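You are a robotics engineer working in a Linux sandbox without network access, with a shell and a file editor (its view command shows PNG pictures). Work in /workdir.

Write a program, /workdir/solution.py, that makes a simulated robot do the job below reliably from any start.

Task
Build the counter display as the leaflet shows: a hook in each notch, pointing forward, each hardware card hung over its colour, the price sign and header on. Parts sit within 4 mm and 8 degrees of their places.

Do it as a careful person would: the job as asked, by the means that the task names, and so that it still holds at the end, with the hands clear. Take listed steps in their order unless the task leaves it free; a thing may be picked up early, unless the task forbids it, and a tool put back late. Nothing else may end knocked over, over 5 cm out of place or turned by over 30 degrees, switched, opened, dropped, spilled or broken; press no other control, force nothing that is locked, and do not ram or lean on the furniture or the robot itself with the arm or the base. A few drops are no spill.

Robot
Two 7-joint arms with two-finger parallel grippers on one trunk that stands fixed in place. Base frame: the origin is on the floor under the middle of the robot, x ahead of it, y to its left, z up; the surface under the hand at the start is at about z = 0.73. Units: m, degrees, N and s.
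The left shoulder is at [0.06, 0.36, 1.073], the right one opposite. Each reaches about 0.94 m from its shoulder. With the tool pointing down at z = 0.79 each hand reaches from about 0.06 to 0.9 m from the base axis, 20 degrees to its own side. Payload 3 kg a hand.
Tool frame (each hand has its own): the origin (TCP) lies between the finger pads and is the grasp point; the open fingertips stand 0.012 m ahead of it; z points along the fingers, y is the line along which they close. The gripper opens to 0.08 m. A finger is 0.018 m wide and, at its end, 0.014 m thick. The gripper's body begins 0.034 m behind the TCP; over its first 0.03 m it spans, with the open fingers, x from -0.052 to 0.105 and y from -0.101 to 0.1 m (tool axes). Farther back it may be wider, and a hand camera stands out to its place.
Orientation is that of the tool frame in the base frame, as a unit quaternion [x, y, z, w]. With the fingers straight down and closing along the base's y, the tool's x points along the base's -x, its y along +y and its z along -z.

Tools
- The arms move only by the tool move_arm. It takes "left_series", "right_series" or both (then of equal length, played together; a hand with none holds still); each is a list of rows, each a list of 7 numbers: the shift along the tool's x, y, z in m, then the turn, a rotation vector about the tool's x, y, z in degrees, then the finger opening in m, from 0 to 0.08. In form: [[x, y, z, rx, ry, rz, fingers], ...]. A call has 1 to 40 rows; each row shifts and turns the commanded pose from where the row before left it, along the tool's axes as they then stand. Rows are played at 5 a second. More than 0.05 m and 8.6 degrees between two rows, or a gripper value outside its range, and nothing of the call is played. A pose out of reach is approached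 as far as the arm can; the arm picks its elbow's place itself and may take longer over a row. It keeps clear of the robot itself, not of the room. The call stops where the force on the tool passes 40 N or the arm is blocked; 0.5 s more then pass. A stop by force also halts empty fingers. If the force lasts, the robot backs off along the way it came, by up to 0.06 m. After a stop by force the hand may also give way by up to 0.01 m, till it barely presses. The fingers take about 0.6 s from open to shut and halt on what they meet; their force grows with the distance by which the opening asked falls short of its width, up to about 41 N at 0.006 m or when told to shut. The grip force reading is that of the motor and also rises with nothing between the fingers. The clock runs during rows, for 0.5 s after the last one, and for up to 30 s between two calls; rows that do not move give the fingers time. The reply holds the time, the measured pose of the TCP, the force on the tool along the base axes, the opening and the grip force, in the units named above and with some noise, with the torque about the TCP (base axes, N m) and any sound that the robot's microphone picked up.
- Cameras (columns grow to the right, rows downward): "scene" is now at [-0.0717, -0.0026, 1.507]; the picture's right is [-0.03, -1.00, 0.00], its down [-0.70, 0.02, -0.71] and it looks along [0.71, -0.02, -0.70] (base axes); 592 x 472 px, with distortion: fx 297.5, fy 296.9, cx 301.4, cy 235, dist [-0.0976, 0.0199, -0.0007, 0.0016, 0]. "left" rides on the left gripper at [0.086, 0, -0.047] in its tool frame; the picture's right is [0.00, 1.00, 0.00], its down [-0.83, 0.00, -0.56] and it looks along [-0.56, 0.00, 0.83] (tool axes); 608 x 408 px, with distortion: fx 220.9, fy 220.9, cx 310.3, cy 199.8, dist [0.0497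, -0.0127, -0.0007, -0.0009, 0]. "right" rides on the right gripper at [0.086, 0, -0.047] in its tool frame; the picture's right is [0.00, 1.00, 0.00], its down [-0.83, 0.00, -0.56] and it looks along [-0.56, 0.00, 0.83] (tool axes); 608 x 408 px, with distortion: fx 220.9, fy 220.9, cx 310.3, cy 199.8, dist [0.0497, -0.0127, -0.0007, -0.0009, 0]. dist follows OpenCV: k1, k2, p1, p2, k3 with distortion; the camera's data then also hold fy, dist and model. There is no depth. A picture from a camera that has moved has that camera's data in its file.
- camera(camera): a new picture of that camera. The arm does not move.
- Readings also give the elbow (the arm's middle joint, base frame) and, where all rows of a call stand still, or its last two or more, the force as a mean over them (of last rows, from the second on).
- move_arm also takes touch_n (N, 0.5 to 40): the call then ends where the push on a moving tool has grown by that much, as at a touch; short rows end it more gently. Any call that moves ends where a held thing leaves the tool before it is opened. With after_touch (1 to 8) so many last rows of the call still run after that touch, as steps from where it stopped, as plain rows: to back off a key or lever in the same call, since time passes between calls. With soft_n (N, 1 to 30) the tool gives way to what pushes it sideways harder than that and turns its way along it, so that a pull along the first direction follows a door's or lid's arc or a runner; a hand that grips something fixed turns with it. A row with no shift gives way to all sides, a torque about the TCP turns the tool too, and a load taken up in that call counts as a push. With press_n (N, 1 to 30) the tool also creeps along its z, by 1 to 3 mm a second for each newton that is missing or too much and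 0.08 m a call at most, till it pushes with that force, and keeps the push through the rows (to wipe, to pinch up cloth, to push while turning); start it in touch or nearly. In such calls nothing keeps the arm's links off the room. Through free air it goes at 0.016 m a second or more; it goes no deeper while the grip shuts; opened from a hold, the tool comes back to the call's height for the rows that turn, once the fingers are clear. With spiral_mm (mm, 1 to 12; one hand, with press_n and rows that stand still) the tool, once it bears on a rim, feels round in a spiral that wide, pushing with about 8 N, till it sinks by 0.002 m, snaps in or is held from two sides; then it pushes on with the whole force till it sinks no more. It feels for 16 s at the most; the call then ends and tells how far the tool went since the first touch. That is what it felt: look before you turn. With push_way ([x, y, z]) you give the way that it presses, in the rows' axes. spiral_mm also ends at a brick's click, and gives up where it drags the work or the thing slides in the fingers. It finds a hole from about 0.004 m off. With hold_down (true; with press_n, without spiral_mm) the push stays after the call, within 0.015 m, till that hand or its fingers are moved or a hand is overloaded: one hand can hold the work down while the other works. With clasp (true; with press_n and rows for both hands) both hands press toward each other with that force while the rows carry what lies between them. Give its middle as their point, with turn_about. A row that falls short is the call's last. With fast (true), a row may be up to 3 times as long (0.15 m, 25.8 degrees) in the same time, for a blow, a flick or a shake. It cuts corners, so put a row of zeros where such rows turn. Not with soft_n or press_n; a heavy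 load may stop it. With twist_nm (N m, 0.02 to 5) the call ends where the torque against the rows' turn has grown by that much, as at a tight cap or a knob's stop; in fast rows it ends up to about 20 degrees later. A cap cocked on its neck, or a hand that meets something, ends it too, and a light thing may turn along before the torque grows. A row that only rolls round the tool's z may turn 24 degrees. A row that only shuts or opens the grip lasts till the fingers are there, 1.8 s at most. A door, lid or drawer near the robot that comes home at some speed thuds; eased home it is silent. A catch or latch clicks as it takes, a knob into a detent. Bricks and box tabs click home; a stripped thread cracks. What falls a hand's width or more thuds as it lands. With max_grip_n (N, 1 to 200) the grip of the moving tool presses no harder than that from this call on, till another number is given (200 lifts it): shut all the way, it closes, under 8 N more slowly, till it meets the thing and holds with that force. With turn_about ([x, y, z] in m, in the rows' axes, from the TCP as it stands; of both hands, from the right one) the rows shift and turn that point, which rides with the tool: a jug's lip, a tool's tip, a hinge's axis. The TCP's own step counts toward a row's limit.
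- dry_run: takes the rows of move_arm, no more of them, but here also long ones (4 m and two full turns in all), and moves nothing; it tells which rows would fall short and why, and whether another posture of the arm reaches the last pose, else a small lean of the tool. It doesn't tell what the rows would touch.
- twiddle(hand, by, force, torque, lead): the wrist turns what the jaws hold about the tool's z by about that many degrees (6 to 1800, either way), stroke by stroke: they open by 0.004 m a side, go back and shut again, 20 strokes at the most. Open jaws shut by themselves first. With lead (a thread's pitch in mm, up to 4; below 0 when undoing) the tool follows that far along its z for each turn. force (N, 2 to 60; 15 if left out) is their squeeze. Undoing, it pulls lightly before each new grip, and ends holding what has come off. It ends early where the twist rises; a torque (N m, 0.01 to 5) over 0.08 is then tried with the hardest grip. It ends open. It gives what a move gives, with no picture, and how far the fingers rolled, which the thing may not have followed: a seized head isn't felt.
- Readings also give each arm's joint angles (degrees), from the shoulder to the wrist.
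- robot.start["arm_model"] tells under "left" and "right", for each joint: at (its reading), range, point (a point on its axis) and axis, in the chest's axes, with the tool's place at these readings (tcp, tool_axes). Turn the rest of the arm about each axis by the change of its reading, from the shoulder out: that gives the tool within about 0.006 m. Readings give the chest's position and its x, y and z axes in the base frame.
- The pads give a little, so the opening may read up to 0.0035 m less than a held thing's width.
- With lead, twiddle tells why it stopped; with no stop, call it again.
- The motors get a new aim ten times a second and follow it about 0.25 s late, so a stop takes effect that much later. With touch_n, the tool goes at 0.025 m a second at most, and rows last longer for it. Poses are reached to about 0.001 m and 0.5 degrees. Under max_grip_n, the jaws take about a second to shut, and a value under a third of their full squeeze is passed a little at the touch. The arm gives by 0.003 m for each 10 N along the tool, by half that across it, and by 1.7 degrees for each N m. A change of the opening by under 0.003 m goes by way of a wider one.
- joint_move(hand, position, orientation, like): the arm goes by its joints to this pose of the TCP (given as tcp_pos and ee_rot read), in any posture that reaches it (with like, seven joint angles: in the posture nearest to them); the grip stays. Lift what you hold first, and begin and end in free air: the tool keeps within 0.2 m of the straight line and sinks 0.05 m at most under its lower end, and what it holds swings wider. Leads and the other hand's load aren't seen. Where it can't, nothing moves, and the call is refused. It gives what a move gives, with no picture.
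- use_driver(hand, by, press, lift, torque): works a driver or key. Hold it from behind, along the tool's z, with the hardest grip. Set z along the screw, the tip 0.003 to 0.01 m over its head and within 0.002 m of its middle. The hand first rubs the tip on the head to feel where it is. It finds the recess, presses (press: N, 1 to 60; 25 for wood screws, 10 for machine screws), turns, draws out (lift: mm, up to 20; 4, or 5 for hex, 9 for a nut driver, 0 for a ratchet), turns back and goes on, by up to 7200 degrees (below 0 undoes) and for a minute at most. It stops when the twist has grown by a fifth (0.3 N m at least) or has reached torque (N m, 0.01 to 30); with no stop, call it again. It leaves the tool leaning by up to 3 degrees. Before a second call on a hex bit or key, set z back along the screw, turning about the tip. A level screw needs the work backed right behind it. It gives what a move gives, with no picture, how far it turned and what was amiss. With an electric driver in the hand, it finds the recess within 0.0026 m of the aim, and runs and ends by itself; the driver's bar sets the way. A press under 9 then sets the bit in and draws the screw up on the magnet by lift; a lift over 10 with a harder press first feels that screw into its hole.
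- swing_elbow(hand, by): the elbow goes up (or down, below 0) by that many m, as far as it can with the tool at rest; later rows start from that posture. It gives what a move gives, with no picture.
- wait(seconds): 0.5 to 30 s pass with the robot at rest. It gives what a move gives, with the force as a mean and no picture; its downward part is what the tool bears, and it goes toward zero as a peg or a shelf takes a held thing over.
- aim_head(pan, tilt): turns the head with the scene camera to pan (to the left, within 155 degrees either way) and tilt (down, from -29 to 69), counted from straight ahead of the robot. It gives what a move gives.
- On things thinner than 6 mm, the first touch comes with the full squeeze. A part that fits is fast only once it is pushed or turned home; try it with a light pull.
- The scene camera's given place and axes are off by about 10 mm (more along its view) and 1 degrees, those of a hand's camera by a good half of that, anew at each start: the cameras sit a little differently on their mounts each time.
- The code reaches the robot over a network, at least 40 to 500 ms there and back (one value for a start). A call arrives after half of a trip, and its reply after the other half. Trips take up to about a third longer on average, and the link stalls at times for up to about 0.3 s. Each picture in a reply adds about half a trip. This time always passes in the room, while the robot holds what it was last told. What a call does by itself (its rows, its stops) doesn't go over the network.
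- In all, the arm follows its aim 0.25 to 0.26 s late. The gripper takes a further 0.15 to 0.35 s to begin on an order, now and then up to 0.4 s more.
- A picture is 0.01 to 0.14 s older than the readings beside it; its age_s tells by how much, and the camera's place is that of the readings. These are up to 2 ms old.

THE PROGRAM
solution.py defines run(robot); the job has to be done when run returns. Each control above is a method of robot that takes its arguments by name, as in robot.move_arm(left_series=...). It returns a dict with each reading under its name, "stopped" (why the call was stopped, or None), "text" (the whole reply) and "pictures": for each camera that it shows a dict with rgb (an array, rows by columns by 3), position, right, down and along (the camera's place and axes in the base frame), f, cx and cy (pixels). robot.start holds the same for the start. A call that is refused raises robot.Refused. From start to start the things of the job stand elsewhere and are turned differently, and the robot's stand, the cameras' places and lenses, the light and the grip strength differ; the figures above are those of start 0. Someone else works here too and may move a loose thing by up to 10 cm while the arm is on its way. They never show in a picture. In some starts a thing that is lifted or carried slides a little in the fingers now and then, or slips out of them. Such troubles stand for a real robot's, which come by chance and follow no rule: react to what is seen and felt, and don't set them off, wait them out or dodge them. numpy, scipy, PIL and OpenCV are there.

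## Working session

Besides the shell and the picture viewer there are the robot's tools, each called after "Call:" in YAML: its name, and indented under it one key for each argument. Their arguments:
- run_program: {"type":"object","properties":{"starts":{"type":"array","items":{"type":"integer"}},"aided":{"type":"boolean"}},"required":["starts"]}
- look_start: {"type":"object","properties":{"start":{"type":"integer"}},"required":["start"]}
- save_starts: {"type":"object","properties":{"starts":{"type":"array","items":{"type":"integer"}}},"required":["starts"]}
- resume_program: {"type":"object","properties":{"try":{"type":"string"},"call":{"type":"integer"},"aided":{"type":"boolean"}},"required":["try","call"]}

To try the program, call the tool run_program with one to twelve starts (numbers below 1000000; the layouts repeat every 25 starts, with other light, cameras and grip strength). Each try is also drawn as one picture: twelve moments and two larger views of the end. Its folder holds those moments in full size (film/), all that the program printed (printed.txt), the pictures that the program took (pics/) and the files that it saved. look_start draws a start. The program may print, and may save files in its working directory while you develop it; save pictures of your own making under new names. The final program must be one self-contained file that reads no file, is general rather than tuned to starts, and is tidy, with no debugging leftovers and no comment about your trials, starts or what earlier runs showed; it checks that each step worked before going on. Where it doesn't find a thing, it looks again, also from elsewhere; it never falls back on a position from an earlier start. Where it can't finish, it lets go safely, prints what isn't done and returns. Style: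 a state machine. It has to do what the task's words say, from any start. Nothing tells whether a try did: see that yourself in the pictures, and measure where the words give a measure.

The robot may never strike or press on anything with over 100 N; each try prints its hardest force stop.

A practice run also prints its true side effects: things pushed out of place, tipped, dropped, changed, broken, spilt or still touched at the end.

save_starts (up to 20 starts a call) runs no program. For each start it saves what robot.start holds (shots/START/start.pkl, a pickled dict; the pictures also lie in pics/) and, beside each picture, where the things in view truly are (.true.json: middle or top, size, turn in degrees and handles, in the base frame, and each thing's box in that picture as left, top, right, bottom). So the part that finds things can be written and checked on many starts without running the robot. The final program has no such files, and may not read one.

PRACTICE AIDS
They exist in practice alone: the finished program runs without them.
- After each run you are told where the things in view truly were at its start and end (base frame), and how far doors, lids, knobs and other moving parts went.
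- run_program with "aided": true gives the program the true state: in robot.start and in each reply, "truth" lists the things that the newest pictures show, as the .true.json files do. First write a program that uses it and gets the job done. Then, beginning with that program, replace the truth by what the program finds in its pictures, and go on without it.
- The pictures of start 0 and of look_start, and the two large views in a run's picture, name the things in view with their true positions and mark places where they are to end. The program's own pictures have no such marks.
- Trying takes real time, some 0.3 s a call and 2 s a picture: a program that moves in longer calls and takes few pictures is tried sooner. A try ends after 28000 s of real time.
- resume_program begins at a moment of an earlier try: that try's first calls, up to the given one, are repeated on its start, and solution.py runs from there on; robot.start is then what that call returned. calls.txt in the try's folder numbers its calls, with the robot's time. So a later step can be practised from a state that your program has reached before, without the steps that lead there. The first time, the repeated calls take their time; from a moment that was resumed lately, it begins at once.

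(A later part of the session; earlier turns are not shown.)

```bash
cd /workdir; grep -v "^    gauge\|observer" runs/015_start68/printed.txt | cut -c1-190 | head -120
```

```text
  survey #0 t=0
    search crossbar 14 views none lost 
    search post 14 views trust 1.1 g/a 3.3 a 11347 e 0.54/2562 d 0.5 [100 240  96] err [ 0.6 -0.4  2.4] (yaw -90.0 tilt 0)
    search price sign 14 views trust 0.6 g/a 2.8 a 8995 e 0.46/941 d 0.5 [-149 -404    1] err [ -49.9 -103.8  -18.6] (yaw -90.0 tilt 0)
    search hook 14 views trust 1.2 g/a 3.6 a 2210 e 0.56/1156 d 0.6 [-23 347  12] err [0.9 0.7 1.7] (yaw -80.0 tilt 0)
    search hook 14 views trust 1.1 g/a 3.6 a 1717 e 0.54/1039 d 0.6 [209 329  -2] err [-0.7 -0.8  2.1] (yaw 96.0 tilt 90)
    follow #65 price sign 20v trust 0.6 g/a 2.7 a 8980 e 0.46/941 d 0.5 moved 0.6 0.0 err [ -49.7 -103.8  -19.1] (yaw -90.0 tilt 0)
    search price sign 20 views trust 0.0 g/a 3.4 a 15824 e 0.37/1592 d 0.7 [-59 -47  29] err [ 40.9 253.6   8.9] (yaw -90.0 tilt 0)
  board [ 725.2 -130.   741.2] crossbarlost; header[-123   32   33]; post[100 320  96]; post[100 240  96]; price sign[-59 -47  29]; red card[  15 -404    7]; yellow card[ 176 -401    6]; blu
  search #69 t=147
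  survey #69 t=147
    follow #100 price sign 14v trust -0.5 g/a 2.0 a 4121 e 0.30/1009 d 0.8 moved 0.7 2.2 err [ 40.6 253.2   9.3] (yaw -90.0 tilt 0)
    follow #100 hook 14v trust 1.0 g/a 3.2 a 1302 e 0.53/900 d 0.6 moved 0.5 0.4 err [-0.3 -0.9  1.6] (yaw 96.0 tilt 90)
    search crossbar 14 views none lost 
    follow #100 price sign 14v trust -0.5 g/a 2.0 a 4121 e 0.30/1009 d 0.8 moved 0.7 2.2 err [ 40.6 253.2   9.3] (yaw -90.0 tilt 0)
    follow #102 price sign 15v trust -0.6 g/a 2.2 a 7017 e 0.27/1119 d 0.7 moved 0.9 1.6 err [ 40.7 252.9   8.5] (yaw -90.0 tilt 0)
    follow #104 price sign 16v trust -0.1 g/a 3.2 a 6162 e 0.35/1166 d 0.8 moved 8.6 15.7 err [ 34.7 247.7   8.9] (yaw -90.0 tilt 0)
    search price sign 16 views trust 0.0 g/a 3.3 a 6067 e 0.37/1290 d 0.7 [-58  25  22] err [ 42.4 324.9   2.3] (yaw -90.0 tilt 0)
  board [ 725.2 -130.   741.2] crossbarlost; header[-123   32   33]; post[100 320  96]; post[100 240  96]; price sign[-58  25  22]; red card[  15 -404    7]; yellow card[ 176 -400    6]; blu
  search #104 t=223
  survey #104 t=223
   ! slow joint_move #127 dq 59 extra 1.4 cpu 0.1 w 80
    follow #135 price sign 14v trust -0.1 g/a 2.8 a 4624 e 0.35/1107 d 1.0 moved 7.5 6.7 err [ 41.4 319.3   7.1] (yaw -90.0 tilt 0)
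    search crossbar 14 views none lost 
    follow #135 price sign 14v trust -0.1 g/a 2.8 a 4624 e 0.35/1107 d 1.0 moved 7.5 6.7 err [ 41.4 319.3   7.1] (yaw -90.0 tilt 0)
    follow #137 price sign 15v trust 0.0 g/a 3.2 a 5483 e 0.38/1114 d 0.8 moved 2.2 3.7 err [ 41.9 325.1   4.5] (yaw -90.0 tilt 0)
    follow #139 price sign 16v trust -0.0 g/a 3.3 a 7128 e 0.36/1267 d 0.7 moved 1.8 3.7 err [ 42.1 324.9   4.1] (yaw -90.0 tilt 0)
    search price sign 16 views trust 0.0 g/a 3.5 a 7505 e 0.37/1295 d 0.7 [-60   9  25] err [ 40.6 309.3   5.7] (yaw -90.0 tilt 0)
  board [ 725.2 -130.   741.2] crossbarlost; header[-124   32   33]; post[ 99 320  96]; post[ 99 240  96]; price sign[-60   9  25]; red card[  15 -404    7]; yellow card[ 176 -400    6]; blu
  search #139 t=300
  survey #139 t=300
    follow #170 price sign 14v trust -0.3 g/a 2.0 a 5092 e 0.33/1022 d 1.0 moved 2.3 0.6 err [ 39.9 309.8   7.8] (yaw -90.0 tilt 0)
    follow #170 hook 14v trust 0.9 g/a 3.6 a 1358 e 0.52/948 d 0.6 moved 0.4 0.3 err [-0.7 -0.8  1.6] (yaw 96.0 tilt 90)
    search crossbar 14 views none lost 
    follow #170 price sign 14v trust -0.3 g/a 2.0 a 5092 e 0.33/1022 d 1.0 moved 2.3 0.6 err [ 39.9 309.8   7.8] (yaw -90.0 tilt 0)
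    follow #172 price sign 15v trust -0.2 g/a 2.4 a 6101 e 0.34/1137 d 0.7 moved 1.3 1.6 err [ 39.5 309.8   6. ] (yaw -90.0 tilt 0)
    follow #174 price sign 16v trust -0.2 g/a 2.1 a 8084 e 0.33/1218 d 0.5 moved 4.7 13.7 err [ 40.3 309.3   0.9] (yaw -90.0 tilt 0)
    search price sign 16 views trust 0.0 g/a 3.1 a 6792 e 0.37/1250 d 0.7 [-58  39  27] err [ 42.3 338.6   7.1] (yaw -90.0 tilt 0)
  board [ 725.2 -130.   741.2] crossbarlost; header[-123   32   33]; post[100 320  96]; post[100 240  96]; price sign[-58  39  27]; red card[  15 -404    7]; yellow card[ 176 -400    6]; blu
  search #174 t=374
  survey #174 t=374
    follow #205 price sign 14v trust 0.0 g/a 2.5 a 4639 e 0.37/990 d 0.9 moved 1.6 2.0 err [ 43.  339.6   8.2] (yaw -90.0 tilt 0)
    search crossbar 14 views none lost 
  board [ 725.2 -130.   741.2] crossbarlost; header[-124   32   33]; post[100 320  96]; post[100 240  96]; price sign[-57  40  28]; red card[  15 -404    7]; yellow card[ 176 -400    6]; blu
LEG right post: post[100 320  96] w18 left (tilt 45 az -90 cam +0.7) -> left post (tilt 45 az -0 cam +0.7) real 650 cpu 128
  approach #205 t=430
    follow #208 post 1v trust 0.9 g/a 1.4 a 4377 e 0.55/201 d 0.6 moved 0.9 0.6 err [0.  0.1 1.5] (yaw -90.0 tilt 0)
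    follow #210 post 2v trust 0.7 g/a 1.2 a 7081 e 0.59/311 d 0.5 moved 0.1 0.1 err [0.  0.2 1.6] (yaw -90.0 tilt 0)
    hand #218 1v trust 1.0 g/a 1.5 a 7794 e 0.79/120 d 0.9 slid [ 0.4 -0.  -0.4 -0.   0.2 -0. ] err [-0.2  0.7  2.1] (yaw -90.0 tilt 0)
  carry #218 t=467
    hand #225 1v trust 1.4 g/a 1.9 a 7791 e 0.83/118 d 0.9 slid [ 0.4  0.  -0.2 -0.   0.1 -0. ] err [-0.7  0.6  1.7] (yaw 0.0 tilt 0)
  watch #225 t=478
    hand #228 2v trust 0.6 g/a 1.1 a 10003 e 0.65/530 d 0.9 slid [ 0.6 -0.4 -0.2  0.1  0.1 -0.2] err [-0.6 -0.   1.7] (yaw 0.0 tilt 0)
    hand #234 2v trust 0.8 g/a 1.3 a 9981 e 0.64/539 d 0.9 slid [-0.4 -0.   0.  -0.1 -0.   0.1] err [-0.5  0.1  2.1] (yaw 0.0 tilt 1)
    touch #238 short [-1.6  0.3  8.4] F [ 3.1 -0.6  0.8] [ -9. -12.   1.]
    hand #240 2v trust 1.2 g/a 1.7 a 9714 e 0.60/458 d 0.9 slid [-0.1  0.   0.1  0.  -0.2 -0. ] err [-0.6 -0.1  1.8] (yaw 0.0 tilt 1)
  verify #242 t=503
    follow #244 post 2v trust 1.2 g/a 2.3 a 6712 e 0.57/658 d 0.9 moved 1.1 0.9 err [ 0.5 -0.2  2.6] (yaw 0.0 tilt 0)
LEG right post: hook[210 329  -1] w24~~ left (tilt 35 az -24 cam +0.6) -> [-15. 250.   8.] (tilt 35 az -0 cam +0.6) real 777 cpu 133
  approach #244 t=503
    follow #250 hook 1v trust -3.4 g/a -2.9 a 1169 e 0.01/397 d 1.3 moved 19.7 6.6 err [-56.8 -12.5   1. ] (yaw 65.0 tilt 90)
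    follow #250 hook 1v trust -3.4 g/a -2.9 a 1169 e 0.01/397 d 1.3 moved 19.7 6.6 err [-56.8 -12.5   1. ] (yaw 65.0 tilt 90)
    follow #250 hook 1v trust -3.4 g/a -2.9 a 1169 e 0.01/397 d 1.3 moved 19.7 6.6 err [-56.8 -12.5   1. ] (yaw 65.0 tilt 90)
    search hook 1 views trust 0.7 g/a 2.6 a 550 e 0.55/124 d 7.9 [105 405  14] err [11.3  1.5  2.6] (yaw 47.0 tilt 0)
LEG right post: post[ 85 150 114] w18 right (tilt 45 az -1 cam +0.7) -> right post (tilt 45 az 0 cam +0.7) real 795 cpu 136
  approach #250 t=516
    follow #255 post 1v trust 1.6 g/a 2.6 a 3110 e 0.67/207 d 1.1 moved 1.6 1.1 err [0.2 0.7 2.4] (yaw 0.0 tilt 0)
    follow #257 post 2v trust 1.4 g/a 2.1 a 6733 e 0.62/365 d 0.9 moved 0.4 0.3 err [0.1 1.  2.4] (yaw 0.0 tilt 0)
    hand #265 1v trust 0.9 g/a 1.4 a 8221 e 0.87/133 d 0.9 slid [-0.8 -0.  -0.1 -0.  -0.4 -0.1] err [-0.5  0.5  1.9] (yaw 0.0 tilt 0)
  carry #265 t=544
    hand #268 1v trust 2.5 g/a 3.0 a 8512 e 0.86/136 d 0.9 slid [-0.  -0.  -0.3 -0.  -0.3 -0. ] err [-1.4  1.1  2. ] (yaw 0.0 tilt 1)
  watch #268 t=547
    hand #272 2v trust 2.0 g/a 2.5 a 10321 e 0.71/510 d 0.9 slid [-0.1 -0.1 -0.1  0.3 -0.3  0.2] err [-1.3  0.2  1.7] (yaw 0.0 tilt 0)
    hand #278 2v trust 1.9 g/a 2.7 a 10360 e 0.68/519 d 0.9 slid [-0.4 -0.   0.1 -0.   0.   0. ] err [-0.6  0.1  2.1] (yaw 0.0 tilt 0)
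    touch #282 short [ 0.5 -0.8  8.7] F [0.6 1.  1.2] [ 0.  4. -1.]
    hand #284 2v trust 1.7 g/a 2.9 a 9899 e 0.65/455 d 0.9 slid [ 0.1  0.   0.1 -0.1  0.3  0. ] err [-0.6 -0.2  2.4] (yaw 0.0 tilt 0)
  verify #286 t=576
    follow #288 post 2v trust 1.5 g/a 2.0 a 5504 e 0.61/662 d 1.0 moved 1.6 1.9 err [-1.2 -0.1  2.5] (yaw 0.0 tilt 0)
LEG left post: post[100 240  96] w18 left (tilt 45 az 0 cam +0.7) -> left post (tilt 45 az -0 cam +0.7) real 910 cpu 140
  approach #288 t=576
    follow #294 post 1v trust 1.2 g/a 1.7 a 3770 e 0.68/197 d 0.5 moved 1.1 0.7 err [ 0.5 -1.   1.2] (yaw -90.0 tilt 0)
    follow #296 post 2v trust 0.0 g/a 0.5 a 6415 e 0.66/309 d 0.8 moved 1.8 0.6 err [ 0.4 -0.9  3. ] (yaw -90.0 tilt 0)
    hand #301 1v trust -0.3 g/a 0.2 a 7986 e 0.77/118 d 1.0 slid [-0.1  0.  -0.1  0.  -0.8  0. ] err [-0.4  0.   2.1] (yaw -90.0 tilt 0)
  carry #301 t=598
    hand #304 1v trust 0.3 g/a 0.8 a 8020 e 0.82/118 d 1.0 slid [ 0.2  0.  -0.  -0.  -0.9  0. ] err [ 0.3 -0.3  2.2] (yaw -90.0 tilt 1)
  watch #304 t=601
    hand #308 2v trust 0.5 g/a 1.0 a 10051 e 0.49/639 d 1.2 slid [-4.6 -0.2  3.6 -0.  -0.6 -0.1] err [-0.4 -0.2 -3.7] (yaw -90.0 tilt 1)
  carry #308 t=607
    hand #312 1v trust 0.4 g/a 0.9 a 7777 e 0.82/123 d 1.0 slid [ 1.   0.  -1.3 -0.1 -0.   0.1] err [-0.9 -0.3 -0.2] (yaw -90.0 tilt 0)
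  watch #312 t=615
    hand #315 2v trust -0.0 g/a 0.5 a 9929 e 0.58/538 d 0.9 slid [ 0.5 -0.2 -0.7 -0.1 -0.1  0.1] err [ 0.2 -0.1 -1. ] (yaw -90.0 tilt 0)
    hand #321 2v trust 0.2 g/a 0.7 a 10021 e 0.61/534 d 0.9 slid [ 0.5 -0.  -0.6 -0.  -0.   0.1] err [-0.3  0.4  0.4] (yaw -90.0 tilt 1)
    hand #327 2v trust 0.6 g/a 1.1 a 9902 e 0.59/446 d 0.9 slid [ 1.  -0.  -0.6  0.   0.3  0.1] err [-0.3  0.4  1.1] (yaw -90.0 tilt 0)
  verify #329 t=640
    follow #331 post 2v trust 1.4 g/a 2.1 a 7254 e 0.59/650 d 0.9 moved 0.8 0.9 err [-0.1 -0.7  2.1] (yaw -90.0 tilt 0)
LEG price sign: price sign[-57  40  28] w4 right (tilt 11 az -9 cam +0.0) -> price sign (tilt 0 az 138 cam -0.0) real 1034 cpu 144
  approach #331 t=640
    follow #336 price sign 1v trust -0.7 g/a 3.2 a 2634 e 0.28/327 d 1.2 moved 14.7 16.4 err [ 40.  325.2   9.1] (yaw -90.0 tilt 0)
    follow #338 price sign 2v trust -0.9 g/a 2.6 a 4142 e 0.24/564 d 1.0 moved 19.6 16.5 err [ 38.3 321.8  14.9] (yaw -90.0 tilt 0)
    follow #340 price sign 3v trust -0.7 g/a 2.7 a 4660 e 0.26/793 d 0.7 moved 10.1 18.1 err [ 42.  329.7   7.2] (yaw -90.0 tilt 0)
    search price sign 3 views trust 0.3 g/a 3.6 a 5354 e 0.43/721 d 1.0 [-65 -28  27] err [ 35.3 272.3   7.2] (yaw -90.0 tilt 0)
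LEG price sign: price sign[-65 -28  27] w4 right (tilt 1 az 164 cam -0.0) -> price sign (tilt 0 az 138 cam -0.0) real 1062 cpu 147
  approach #340 t=657
    follow #343 price sign 1v trust 1.0 g/a 4.3 a 2549 e 0.56/296 d 2.2 moved 18.3 12.7 err [ 33.8 256.7  16.7] (yaw -90.0 tilt 0)
LEG price sign: price sign[-66 -43  36] w4 right (tilt 25 az 116 cam -0.4) -> price sign (tilt 15 az 90 cam -0.3) real 1072 cpu 148
  approach #343 t=665
    follow #345 price sign 1v trust 1.1 g/a 4.3 a 866 e 0.57/297 d 1.0 moved 2.3 3.2 err [ 32.7 257.8  18.3] (yaw -90.0 tilt 0)
    follow #347 price sign 2v trust 0.7 g/a 4.0 a 2235 e 0.50/501 d 0.9 moved 0.2 0.5 err [ 32.6 257.8  18.5] (yaw -90.0 tilt 0)
grip: the price sign is not in the fingers as it should be: they stand at 0.0 mm
  recover #354 t=679
    follow #362 header 3v trust 1.5 g/a 2.9 a 29008 e 0.60/3232 d 0.5 moved 0.6 0.2 err [-0.9  0.3  1.4] (yaw 88.0 tilt 0)
    follow #362 price sign 3v trust -0.3 g/a 3.0 a 4711 e 0.32/812 d 0.8 moved 18.6 19.2 err [ 36.4 245.2   5.3] (yaw -90.0 tilt 0)
    follow #362 blue card 3v trust 0.7 g/a 1.2 a 10128 e 0.63/1082 d 0.6 moved 1.8 5.6 err [-0.3  0.5  3.9] (yaw 117.0 tilt 85)
    search crossbar 3 views trust 0.2 g/a 3.6 a 24864 e 0.40/4520 d 0.5 [-65 -64  25] err [ 1.4 -0.8  6.4] (yaw -95.0 tilt 0)
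    follow #362 price sign 3v trust -1.2 g/a -0.7 a 2081 e 0.20/571 d 1.2 moved 27.6 9.2 err [ 40.4 235.8   3.6] (yaw -90.0 tilt 0)
    follow #364 price sign 4v trust -1.1 g/a -0.6 a 2979 e 0.39/797 d 0.5 moved 19.3 15.4 err [ 38.2 251.2   1.2] (yaw -90.0 tilt 0)
    follow #366 price sign 5v trust -1.4 g/a -0.9 a 4822 e 0.36/1003 d 0.6 moved 18.7 15.5 err [ 34.8 264.    1. ] (yaw -90.0 tilt 0)
    search price sign 5 views none lost 
    follow #366 blue card 5v trust 0.9 g/a 1.4 a 19216 e 0.77/2058 d 0.4 moved 0.5 0.4 err [-0.2  0.8  2.3] (yaw 117.0 tilt 85)
    search crossbar 7 views none lost 
```

View /workdir/runs/015_start68/film.png

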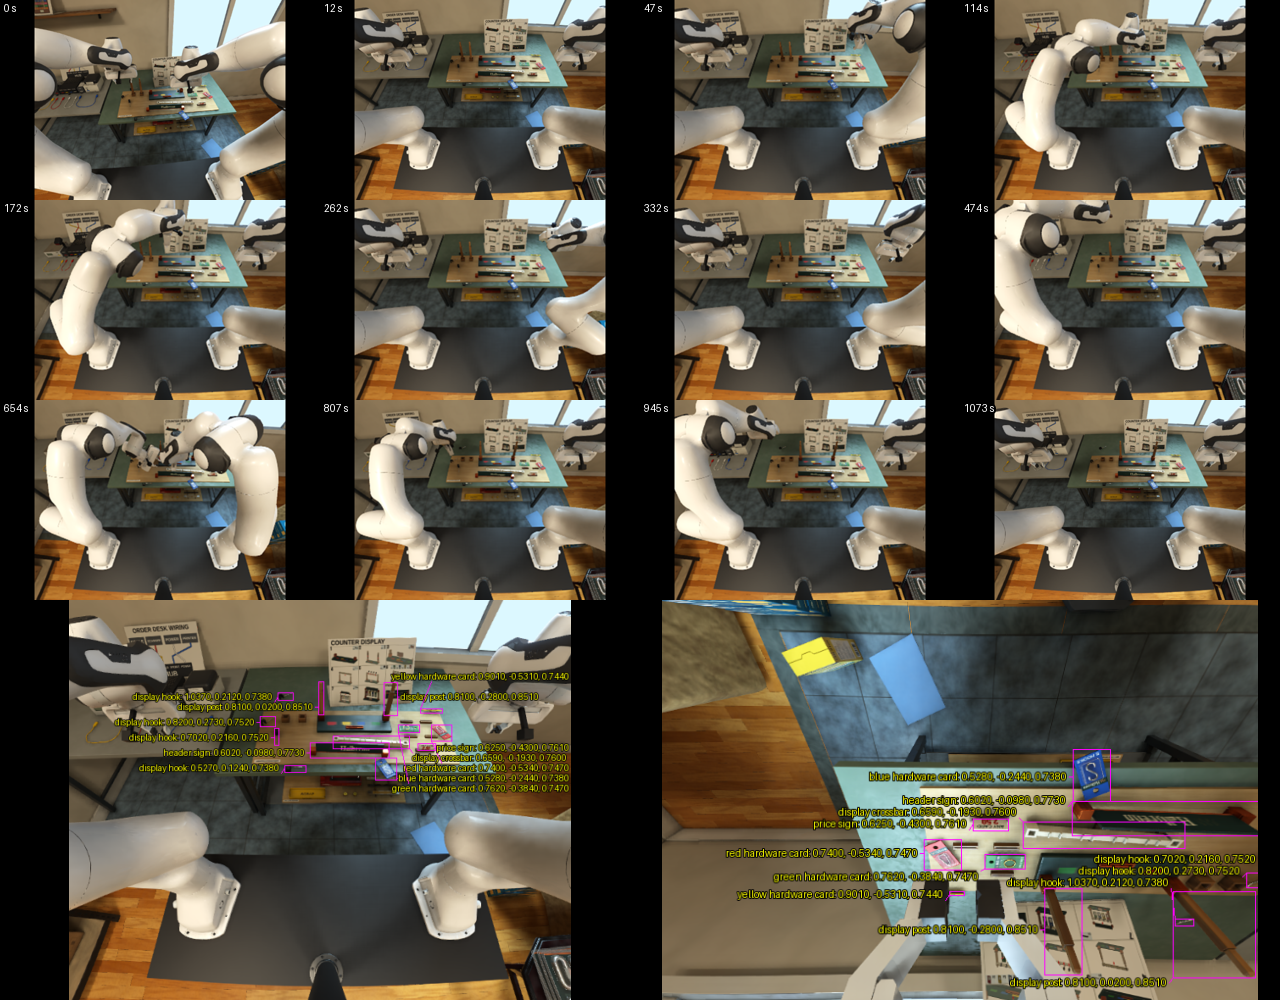

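```bash
cd /workdir; ls runs/015_start68/img | head -24; cat > dev/mont.py <<'E'
import sys,cv2,numpy as np
out=sys.argv[1]; cols=int(sys.argv[2]); ims=[cv2.imread(f) for f in sys.argv[3:]]
ims=[cv2.resize(i,(608,408)) if i.shape[:2]!=(408,608) else i for i in ims]
for i,f in zip(ims,sys.argv[3:]): cv2.putText(i,f.split('/')[-1][:-4],(5,18),0,0.6,(0,255,255),2)
while len(ims)%cols: ims.append(0*ims[0])
cv2.imwrite(out,np.vstack([np.hstack(ims[k:k+cols]) for k in range(0,len(ims),cols)]))
E
python dev/mont.py v/a.png 2 $(ls runs/015_start68/img/*_right.png | head -6)
```

```text
0004_scene.png
0006_scene.png
0008_scene.png
0010_scene.png
0012_scene.png
0014_left.png
0016_left.png
0019_left.png
0022_left.png
0024_left.png
0026_left.png
0029_left.png
0032_right.png
0034_right.png
0037_right.png
0040_right.png
0042_right.png
0044_right.png
0047_right.png
0051_left.png
0053_left.png
0056_left.png
0060_right.png
0062_right.png
```

View /workdir/v/a.png

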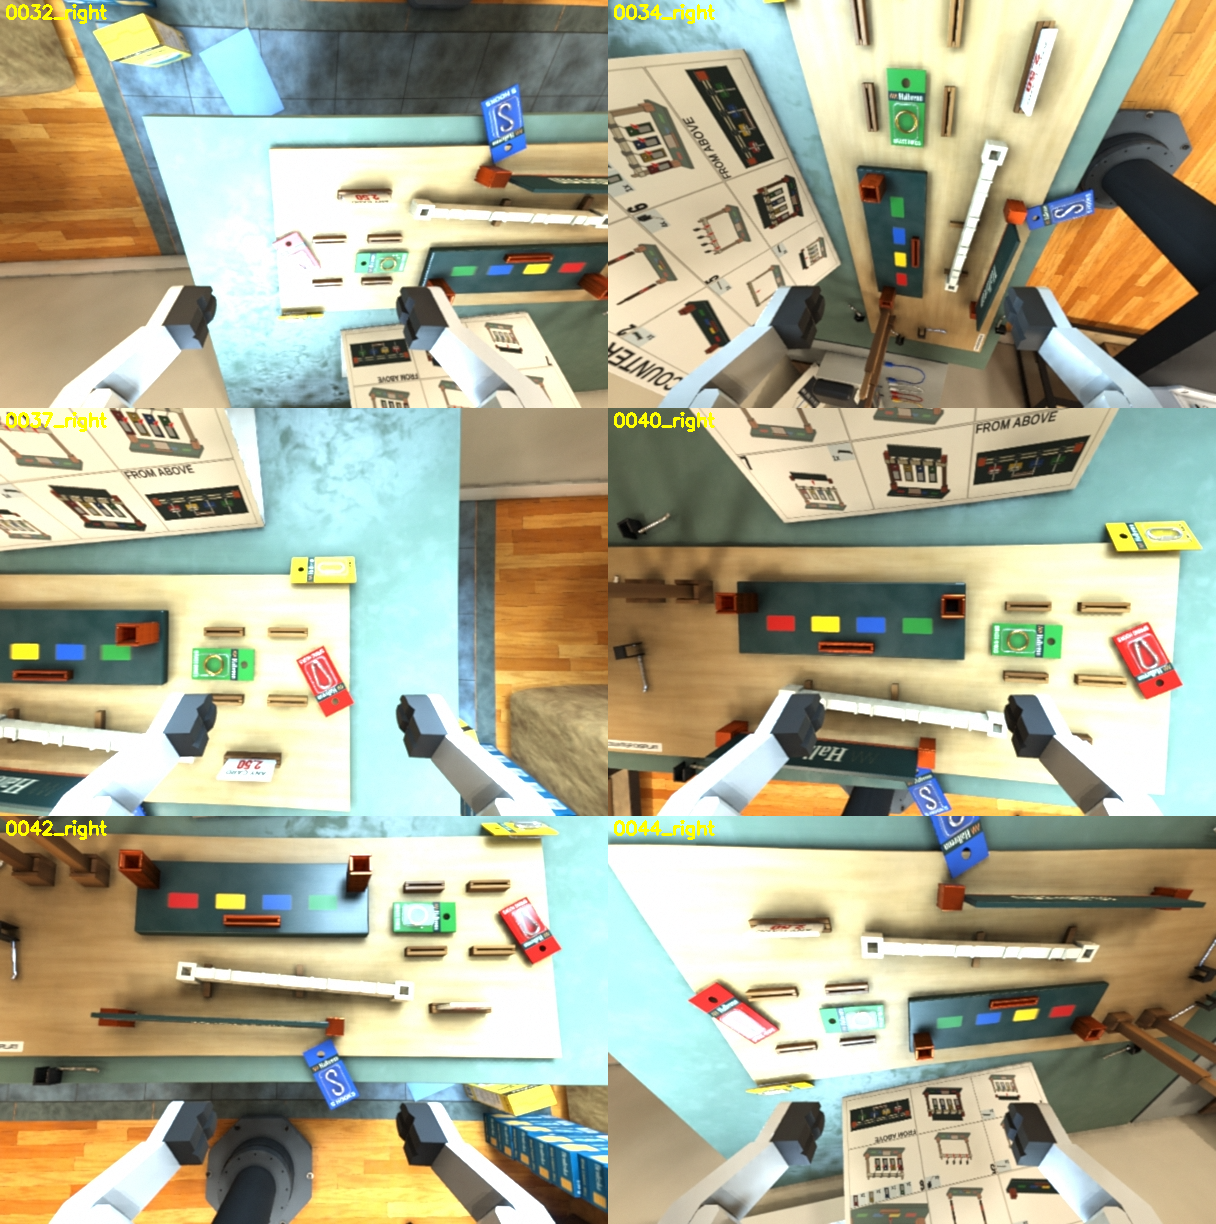

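```bash
cd /workdir; cat src/e_view.py
```

```text
# ---------------------------------------------------------------- pictures and edge fitting

# Each paint as it looks in shade and in full light, with the light made neutral.
PALETTE = {Paint.BOARD: ((121, 99, 65), (148, 125, 88)), Paint.TABLE: ((70, 81, 70), (82, 102, 94)),
           Paint.TEAL: ((29, 38, 34), (44, 61, 63)), Paint.ORANGE: ((45, 12, 3), (120, 50, 20)),
           Paint.BROWN: ((54, 34, 17), (84, 59, 36)), Paint.WHITE: ((137, 127, 105), (189, 187, 171)),
           Paint.BLACK: ((20, 17, 14), (34, 33, 32)), Paint.STEEL: ((96, 81, 63), (136, 123, 107)),
           Paint.RED: ((154, 24, 20), (142, 52, 50)), Paint.YELLOW: ((201, 169, 26), (190, 167, 60)),
           Paint.BLUE: ((33, 70, 150), (56, 86, 148)), Paint.GREEN: ((38, 102, 48), (60, 110, 70)),
           Paint.DIGITS: ((105, 40, 32), (150, 112, 98))}
NEAR = 0.17


def colour_features(rgb):
    """Brightness, red against green and yellow against blue, all as logarithms."""
    return np.log(np.float32(rgb) + 6) @ np.float32([[1 / 3, 1, 0.5], [1 / 3, -1, 0.5], [1 / 3, 0, -1]])


def colour_model(paint):
    """Middle of a paint's colours and the matrix that scales their scatter to one."""
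    if paint is Paint.ANY:
        return np.float32([4.3, 0, 0.2]), np.diag(np.float32([1.2, 3, 2.5]))
    dull, bright = colour_features(PALETTE[paint])
    middle, span = (dull + bright) / 2, (bright - dull) / 2
    vivid = 1 + np.linalg.norm(middle[1:])
    scatter = np.diag([0.25, 0.04 * vivid, 0.06 * vivid]) ** 2 + np.outer(span, span)
    return middle, np.linalg.cholesky(np.linalg.inv(scatter)).astype(np.float32)


MIDDLES, SCALES = map(np.array, zip(*map(colour_model, (Paint.ANY, *PALETTE))))


def given_pose(picture):
    axes = np.column_stack([picture["right"], picture["down"], picture["along"]])
    return pose(picture["position"], Rotation.from_matrix(axes).as_matrix())


class Lens:
    """A camera; `correction` tells how it truly sits, relative to the place that its pictures give."""

    def __init__(self, picture):
        self.height, self.width = picture["rgb"].shape[:2]
        self.focus = np.array([picture["f"], picture.get("fy", picture["f"])])
        self.centre = np.array([picture["cx"], picture["cy"]])
        self.dist = np.array(picture.get("dist", np.zeros(5)), float)
        self.correction, self.balance = np.eye(4), np.zeros(3, np.float32)
        pixels = np.stack(np.meshgrid(np.arange(0, self.width, 2), np.arange(0, self.height, 2)), -1) + 0.5
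        self.grid = np.ascontiguousarray(self.rays(pixels).T.reshape(3, *pixels.shape[:2]), np.float32)

    def rays(self, pixels):
        matrix = np.array([[self.focus[0], 0, self.centre[0]], [0, self.focus[1], self.centre[1]], [0, 0, 1]])
        flat = cv2.undistortPoints(np.asarray(pixels, float).reshape(-1, 1, 2), matrix, self.dist)[:, 0]
        return unit(np.c_[flat, np.ones(len(flat))])

    def project(self, x, y, z):
        """Columns and rows of points in the camera's frame, and which of them fall inside the picture."""
        k1, k2, p1, p2, k3 = self.dist.tolist()
        (fx, fy), (cx, cy) = self.focus.tolist(), self.centre.tolist()
        depth = np.maximum(z, 1e-3)
        x, y = x / depth, y / depth
        r2 = np.minimum(x * x + y * y, 3.5)
        radial = 1 + r2 * (k1 + r2 * (k2 + r2 * k3)) + 2 * (p1 * y + p2 * x)
        u, v = (x * radial + p2 * r2) * fx + cx, (y * radial + p1 * r2) * fy + cy
        return u, v, (z > 0.015) & (u > 2) & (v > 2) & (u < self.width - 3) & (v < self.height - 3)


class View:
    """One picture; `blockers` are the parts of the robot that it may show, `play` scales how far its pose may be off."""

    def __init__(self, picture, lens, blockers):
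        self.rgb = np.ascontiguousarray(picture["rgb"][..., :3])
        self.given, self.lens, self.blockers, self.play = given_pose(picture), lens, blockers, 1.0
        self.tone = cv2.GaussianBlur((np.float32(self.rgb) / 255) ** 1.6, (0, 0), 0.5)
        self.costs = self.least_costs = None

    @property
    def camera(self):
        return self.given @ self.lens.correction

    @property
    def eye(self):
        return self.camera[:3, 3]

    def project(self, points):
        """Pixels of points in the base frame, and which of them fall inside the picture."""
        C = self.camera
        u, v, inside = self.lens.project(*np.moveaxis((points - C[:3, 3]) @ C[:3, :3], -1, 0))
        return np.stack([u, v], -1), inside

    def on_level(self, pixels, z):
        rays = self.lens.rays(pixels) @ self.camera[:3, :3].T
        return self.eye + rays * ((z - self.eye[2]) / np.minimum(rays[:, 2], -1e-3))[:, None]

    def weigh_colours(self, known):
        """Find how badly each paint explains each pixel; what is known to be in view sets the white balance."""
        features = colour_features(self.rgb)
        paints = self.render(known + self.blockers)[1]
        plain = np.isin(paints, (Paint.BOARD, Paint.TABLE, Paint.TEAL))
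        if plain.sum() > 1500:
            self.lens.balance = np.median(features[::2, ::2][plain] - MIDDLES[paints[plain]], axis=0)
        features = np.ascontiguousarray((features.reshape(-1, 3) - self.lens.balance).T)
        density = np.array([scale.diagonal().prod() * (1 + ((scale.T @ (features - middle[:, None])) ** 2).sum(0) / 5) ** -4
                            for middle, scale in zip(MIDDLES, SCALES)])
        self.costs = np.int8(-16 * np.log(0.05 + density / density.mean(0)))
        self.costs[Paint.ANY] = 0
        self.least_costs = self.costs.min(0)
        self.costs = np.vstack([self.costs, self.least_costs])
        streak = np.linalg.norm(colour_features(self.rgb) - colour_features(cv2.medianBlur(self.rgb, 11)), axis=2)
        streak = cv2.GaussianBlur(np.minimum(streak / 0.25, 1), (0, 0), 0.8).ravel()
        self.costs[Paint.STEEL] = np.minimum(self.costs[Paint.STEEL], self.least_costs + 30 - 90 * streak)

    def seen_edges(self, shape, T, others):
        """Which points on the edges of a placed shape this view shows."""
        points, tangents = self.edges(shape, T)
        shown = np.flatnonzero(self.project(points)[1] & (np.abs((tangents * unit(points - self.eye)).sum(1)) < 0.95))
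        if len(shown):
            reach = np.linalg.norm(others.halves, axis=1) + np.linalg.norm(shape.high - shape.low) / 2
            sight = along(self.eye, apply(T, shape.middle), 0.03)
            others = others.only(np.linalg.norm(others.poses[:, None, :3, 3] - sight, axis=2).min(1) < reach + 0.015)
            shown = shown[~(shape.opaque.carried(T).grown(-1e-4) + others).hide(points[shown], self.eye)]
        return shown

    def edges(self, shape, T, which=slice(None)):
        """Points on the edges of a placed shape, those of rods on their rims as seen from here, and their tangents."""
        points, tangents = apply(T, shape.points[which]), shape.tangents[which] @ T[:3, :3].T
        return points + unit(cross(tangents, points - self.eye)) * shape.radii[which, None], tangents

    def match(self, points, tangents, reach):
        """Search across each projected edge for a step in colour, up to `reach` pixels away; close by, pixels count less.

        Gives the step's offset (pixels), its clarity (0 to 1), the offset's slopes with the point's place,
        and the edge's scale (pixels to the metre)."""
        zoom = np.maximum(NEAR / ((points - self.eye) @ self.camera[:3, 2]), 1)[:, None, None]
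        pixels = self.project(points[:, None] + 1e-5 * np.eye(4, 3, -1))[0]
        pixels, slopes = pixels[:, 0], (pixels[:, 1:] - pixels[:, :1]) / 1e-5 / zoom
        way = np.einsum("nji,nj->ni", slopes, tangents)
        scale, way = np.linalg.norm(way, axis=1), unit(way)
        normal = np.c_[-way[:, 1], way[:, 0]]
        steps = np.arange(-np.ceil(2 * reach) - 3, np.ceil(2 * reach) + 4) / 2
        profile = 0
        for side in (-1, 0, 1):
            at = np.float32(pixels[:, None] + zoom * (side * way[:, None] + steps[:, None] * normal[:, None]))
            profile = profile + cv2.remap(self.tone, at, None, cv2.INTER_CUBIC, borderMode=cv2.BORDER_REPLICATE) / 3
        change = profile[:, 2:] - profile[:, :-2]
        contrast = np.linalg.norm(change / (np.abs(profile[:, 1:-1]) + 0.015) ** 0.7, axis=2)[:, 1:-1]
        change = np.linalg.norm(change, axis=2)
        left, mid, right = change[:, :-2], change[:, 1:-1], change[:, 2:]
        steps = steps[2:-2]
        contrast *= (mid >= left) & (mid > right)
        best = (np.arange(len(points)), (contrast * np.exp(-(steps / reach) ** 2)).argmax(1))
        left, mid, right, contrast = left[best], mid[best], right[best], contrast[best]
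        offset = steps[best[1]] + 0.25 * np.clip((right - left) / np.maximum(2 * mid - left - right, 1e-9), -1, 1)
        return offset, contrast ** 2 / (contrast ** 2 + 0.13 ** 2), np.einsum("ni,nji->nj", normal, slopes), scale

    def render(self, boxes):
        """Distance and paint of the nearest box at every second pixel."""
        C = self.camera
        size = np.array(self.lens.grid.shape[1:])
        depth, paints = np.full(size, np.inf, np.float32), np.zeros(size, np.uint8)
        corners = boxes.corners()
        pixels = self.project(corners)[0][..., ::-1] / 2
        ahead = (corners - C[:3, 3]) @ C[:3, 2] > 0.01
        pad = 2 + 0.03 * np.ptp(pixels, axis=1).max(1, keepdims=True)
        whole = ~ahead.all(1, keepdims=True)
        lows = np.clip(np.where(whole, 0, pixels.min(1) - pad), 0, size).astype(int)
        highs = np.clip(np.where(whole, size, pixels.max(1) + pad), 0, size).astype(int)
        for k in np.flatnonzero(ahead.any(1) & (lows < highs).all(1)):
            window = np.s_[lows[k, 0]:highs[k, 0], lows[k, 1]:highs[k, 1]]
            seen_from = (inv(boxes.poses[k]) @ C).astype(np.float32)
            pace = 1 / (np.tensordot(seen_from[:3, :3], self.lens.grid[(slice(None), *window)], 1) + np.float32(1e-12))
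            middle, span = -seen_from[:3, 3, None, None] * pace, np.abs(pace) * np.float32(boxes.halves[k, :, None, None])
            enter, leave = (middle - span).max(0), (middle + span).min(0)
            hit = (enter < leave) & (enter > 0) & (enter < depth[window])
            depth[window][hit], paints[window][hit] = enter[hit], boxes.paints[k]
        return depth, paints


def twist_slopes(T, points, slopes):
    """How measures with these slopes at the points change as a twist of the frame T carries the points along."""
    slopes = slopes @ T[:3, :3]
    return np.c_[slopes, cross(apply(inv(T), points), slopes)]


class Guess:
    """A shape's pose that may be off by a twist of the frame `anchor` of about the size `spread`."""

    def __init__(self, shape, T, spread, anchor=None):
        self.shape, self.first, self.spread = shape, T, spread
        self.anchor = pose(apply(T, shape.middle)) if anchor is None else anchor
        self.change, self.covariance = np.zeros(6), np.diag(spread ** 2)
        self.edge_length = self.edge_support = 0.0

    def changed(self, change):
        return self.anchor @ twist(change) @ inv(self.anchor) @ self.first

    @property
    def pose(self):
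        return self.changed(self.change)

    def doubt(self, points):
        """The greatest uncertainty (m) in the place of any of these points of the shape."""
        slopes = twist_slopes(self.anchor, np.repeat(apply(self.pose, points), 3, 0), np.tile(np.eye(3), (len(points), 1)))
        return float(np.sqrt(((slopes @ self.covariance) * slopes).sum(1).reshape(-1, 3).sum(1).max()))


def pinched(shape, T, tool, grip, mm):
    """A guess at a shape that may have slid between the pads of a tool by about so many mm; a firm grip keeps it square."""
    if not grip.firm[0]:
        return Guess(shape, T, spread_of((mm, 0.4, mm), (0.6, 1.5 * mm, 0.6)), tool)
    square, askew = grip.takes[0], 0.1 + 250 * grip.widths[0] ** 2
    slide = twist(untwist(inv(T @ square) @ tool) * (1, 0, 1, 0, 1, 0))
    return Guess(shape, tool @ inv(square @ slide), spread_of((mm, 0.1, mm), (askew, 1.5 * mm, askew)), tool)


def adjust(guesses, views, others, reaches=(3, 2, 2, 1.5, 1.2), lenses=()):
    """Fit the guesses, and how the named lenses sit, to the edges in the views.

    Each view may be slightly off as well; gives copies of them that are set right."""
    spreads = np.array([guess.spread for guess in guesses] + [spread_of(20, 2)] * len(lenses)
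                       + [spread_of(0.4, 0.05) * view.play for view in views])
    state = np.zeros_like(spreads)
    state[:len(guesses)] = [guess.change for guess in guesses]
    drifting = [copy.copy(view) for view in views]
    corrections = [lens.correction for lens in lenses]
    shown = {}
    for stage, reach in enumerate(reaches):
        H = np.diag(spreads.ravel() ** -2)
        pull = -H @ state.ravel()
        for k, guess in enumerate(guesses):
            T = guess.pose
            guess.edge_length = guess.edge_support = 0.0
            around = sum((other.shape.shown.carried(other.pose) for other in guesses if other is not guess), others)
            for n, view in enumerate(drifting):
                if stage in (0, len(reaches) // 2):
                    shown[k, n] = view.seen_edges(guess.shape, T, around.grown(-4e-4) + view.blockers)
                if not len(shown[k, n]):
                    continue
                points, tangents = view.edges(guess.shape, T, shown[k, n])
                offset, clarity, slopes, scale = view.match(points, tangents, reach)
                length = scale * guess.shape.spacing
                guess.edge_length += length.sum()
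                guess.edge_support += length @ (clarity * np.exp(-(offset / 0.9) ** 2))
                weights = 1.6 * np.minimum(length, 4) * clarity / (1 + (offset / (0.3 * reach)) ** 2)
                A = np.zeros((len(points), *state.shape))
                A[:, k] = twist_slopes(guess.anchor @ twist(guess.change), points, slopes)
                A[:, n - len(views)] = -twist_slopes(view.camera, points, slopes)
                if view.lens in lenses:
                    A[:, len(guesses) + lenses.index(view.lens)] = A[:, n - len(views)]
                A = A.reshape(len(points), -1)
                H += A.T @ (A * weights[:, None])
                pull += A.T @ (weights * offset)
        covariance = np.linalg.inv(H)
        state += (covariance @ pull).reshape(-1, 6)
        for k, guess in enumerate(guesses):
            guess.change, guess.covariance = state[k].copy(), covariance[6 * k:6 * k + 6, 6 * k:6 * k + 6]
        for lens, correction, change in zip(lenses, corrections, state[len(guesses):]):
            lens.correction = correction @ twist(change)
        for view, original, change in zip(drifting, views, state[-len(views):]):
            view.given = original.given @ twist(change)
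    return drifting
```

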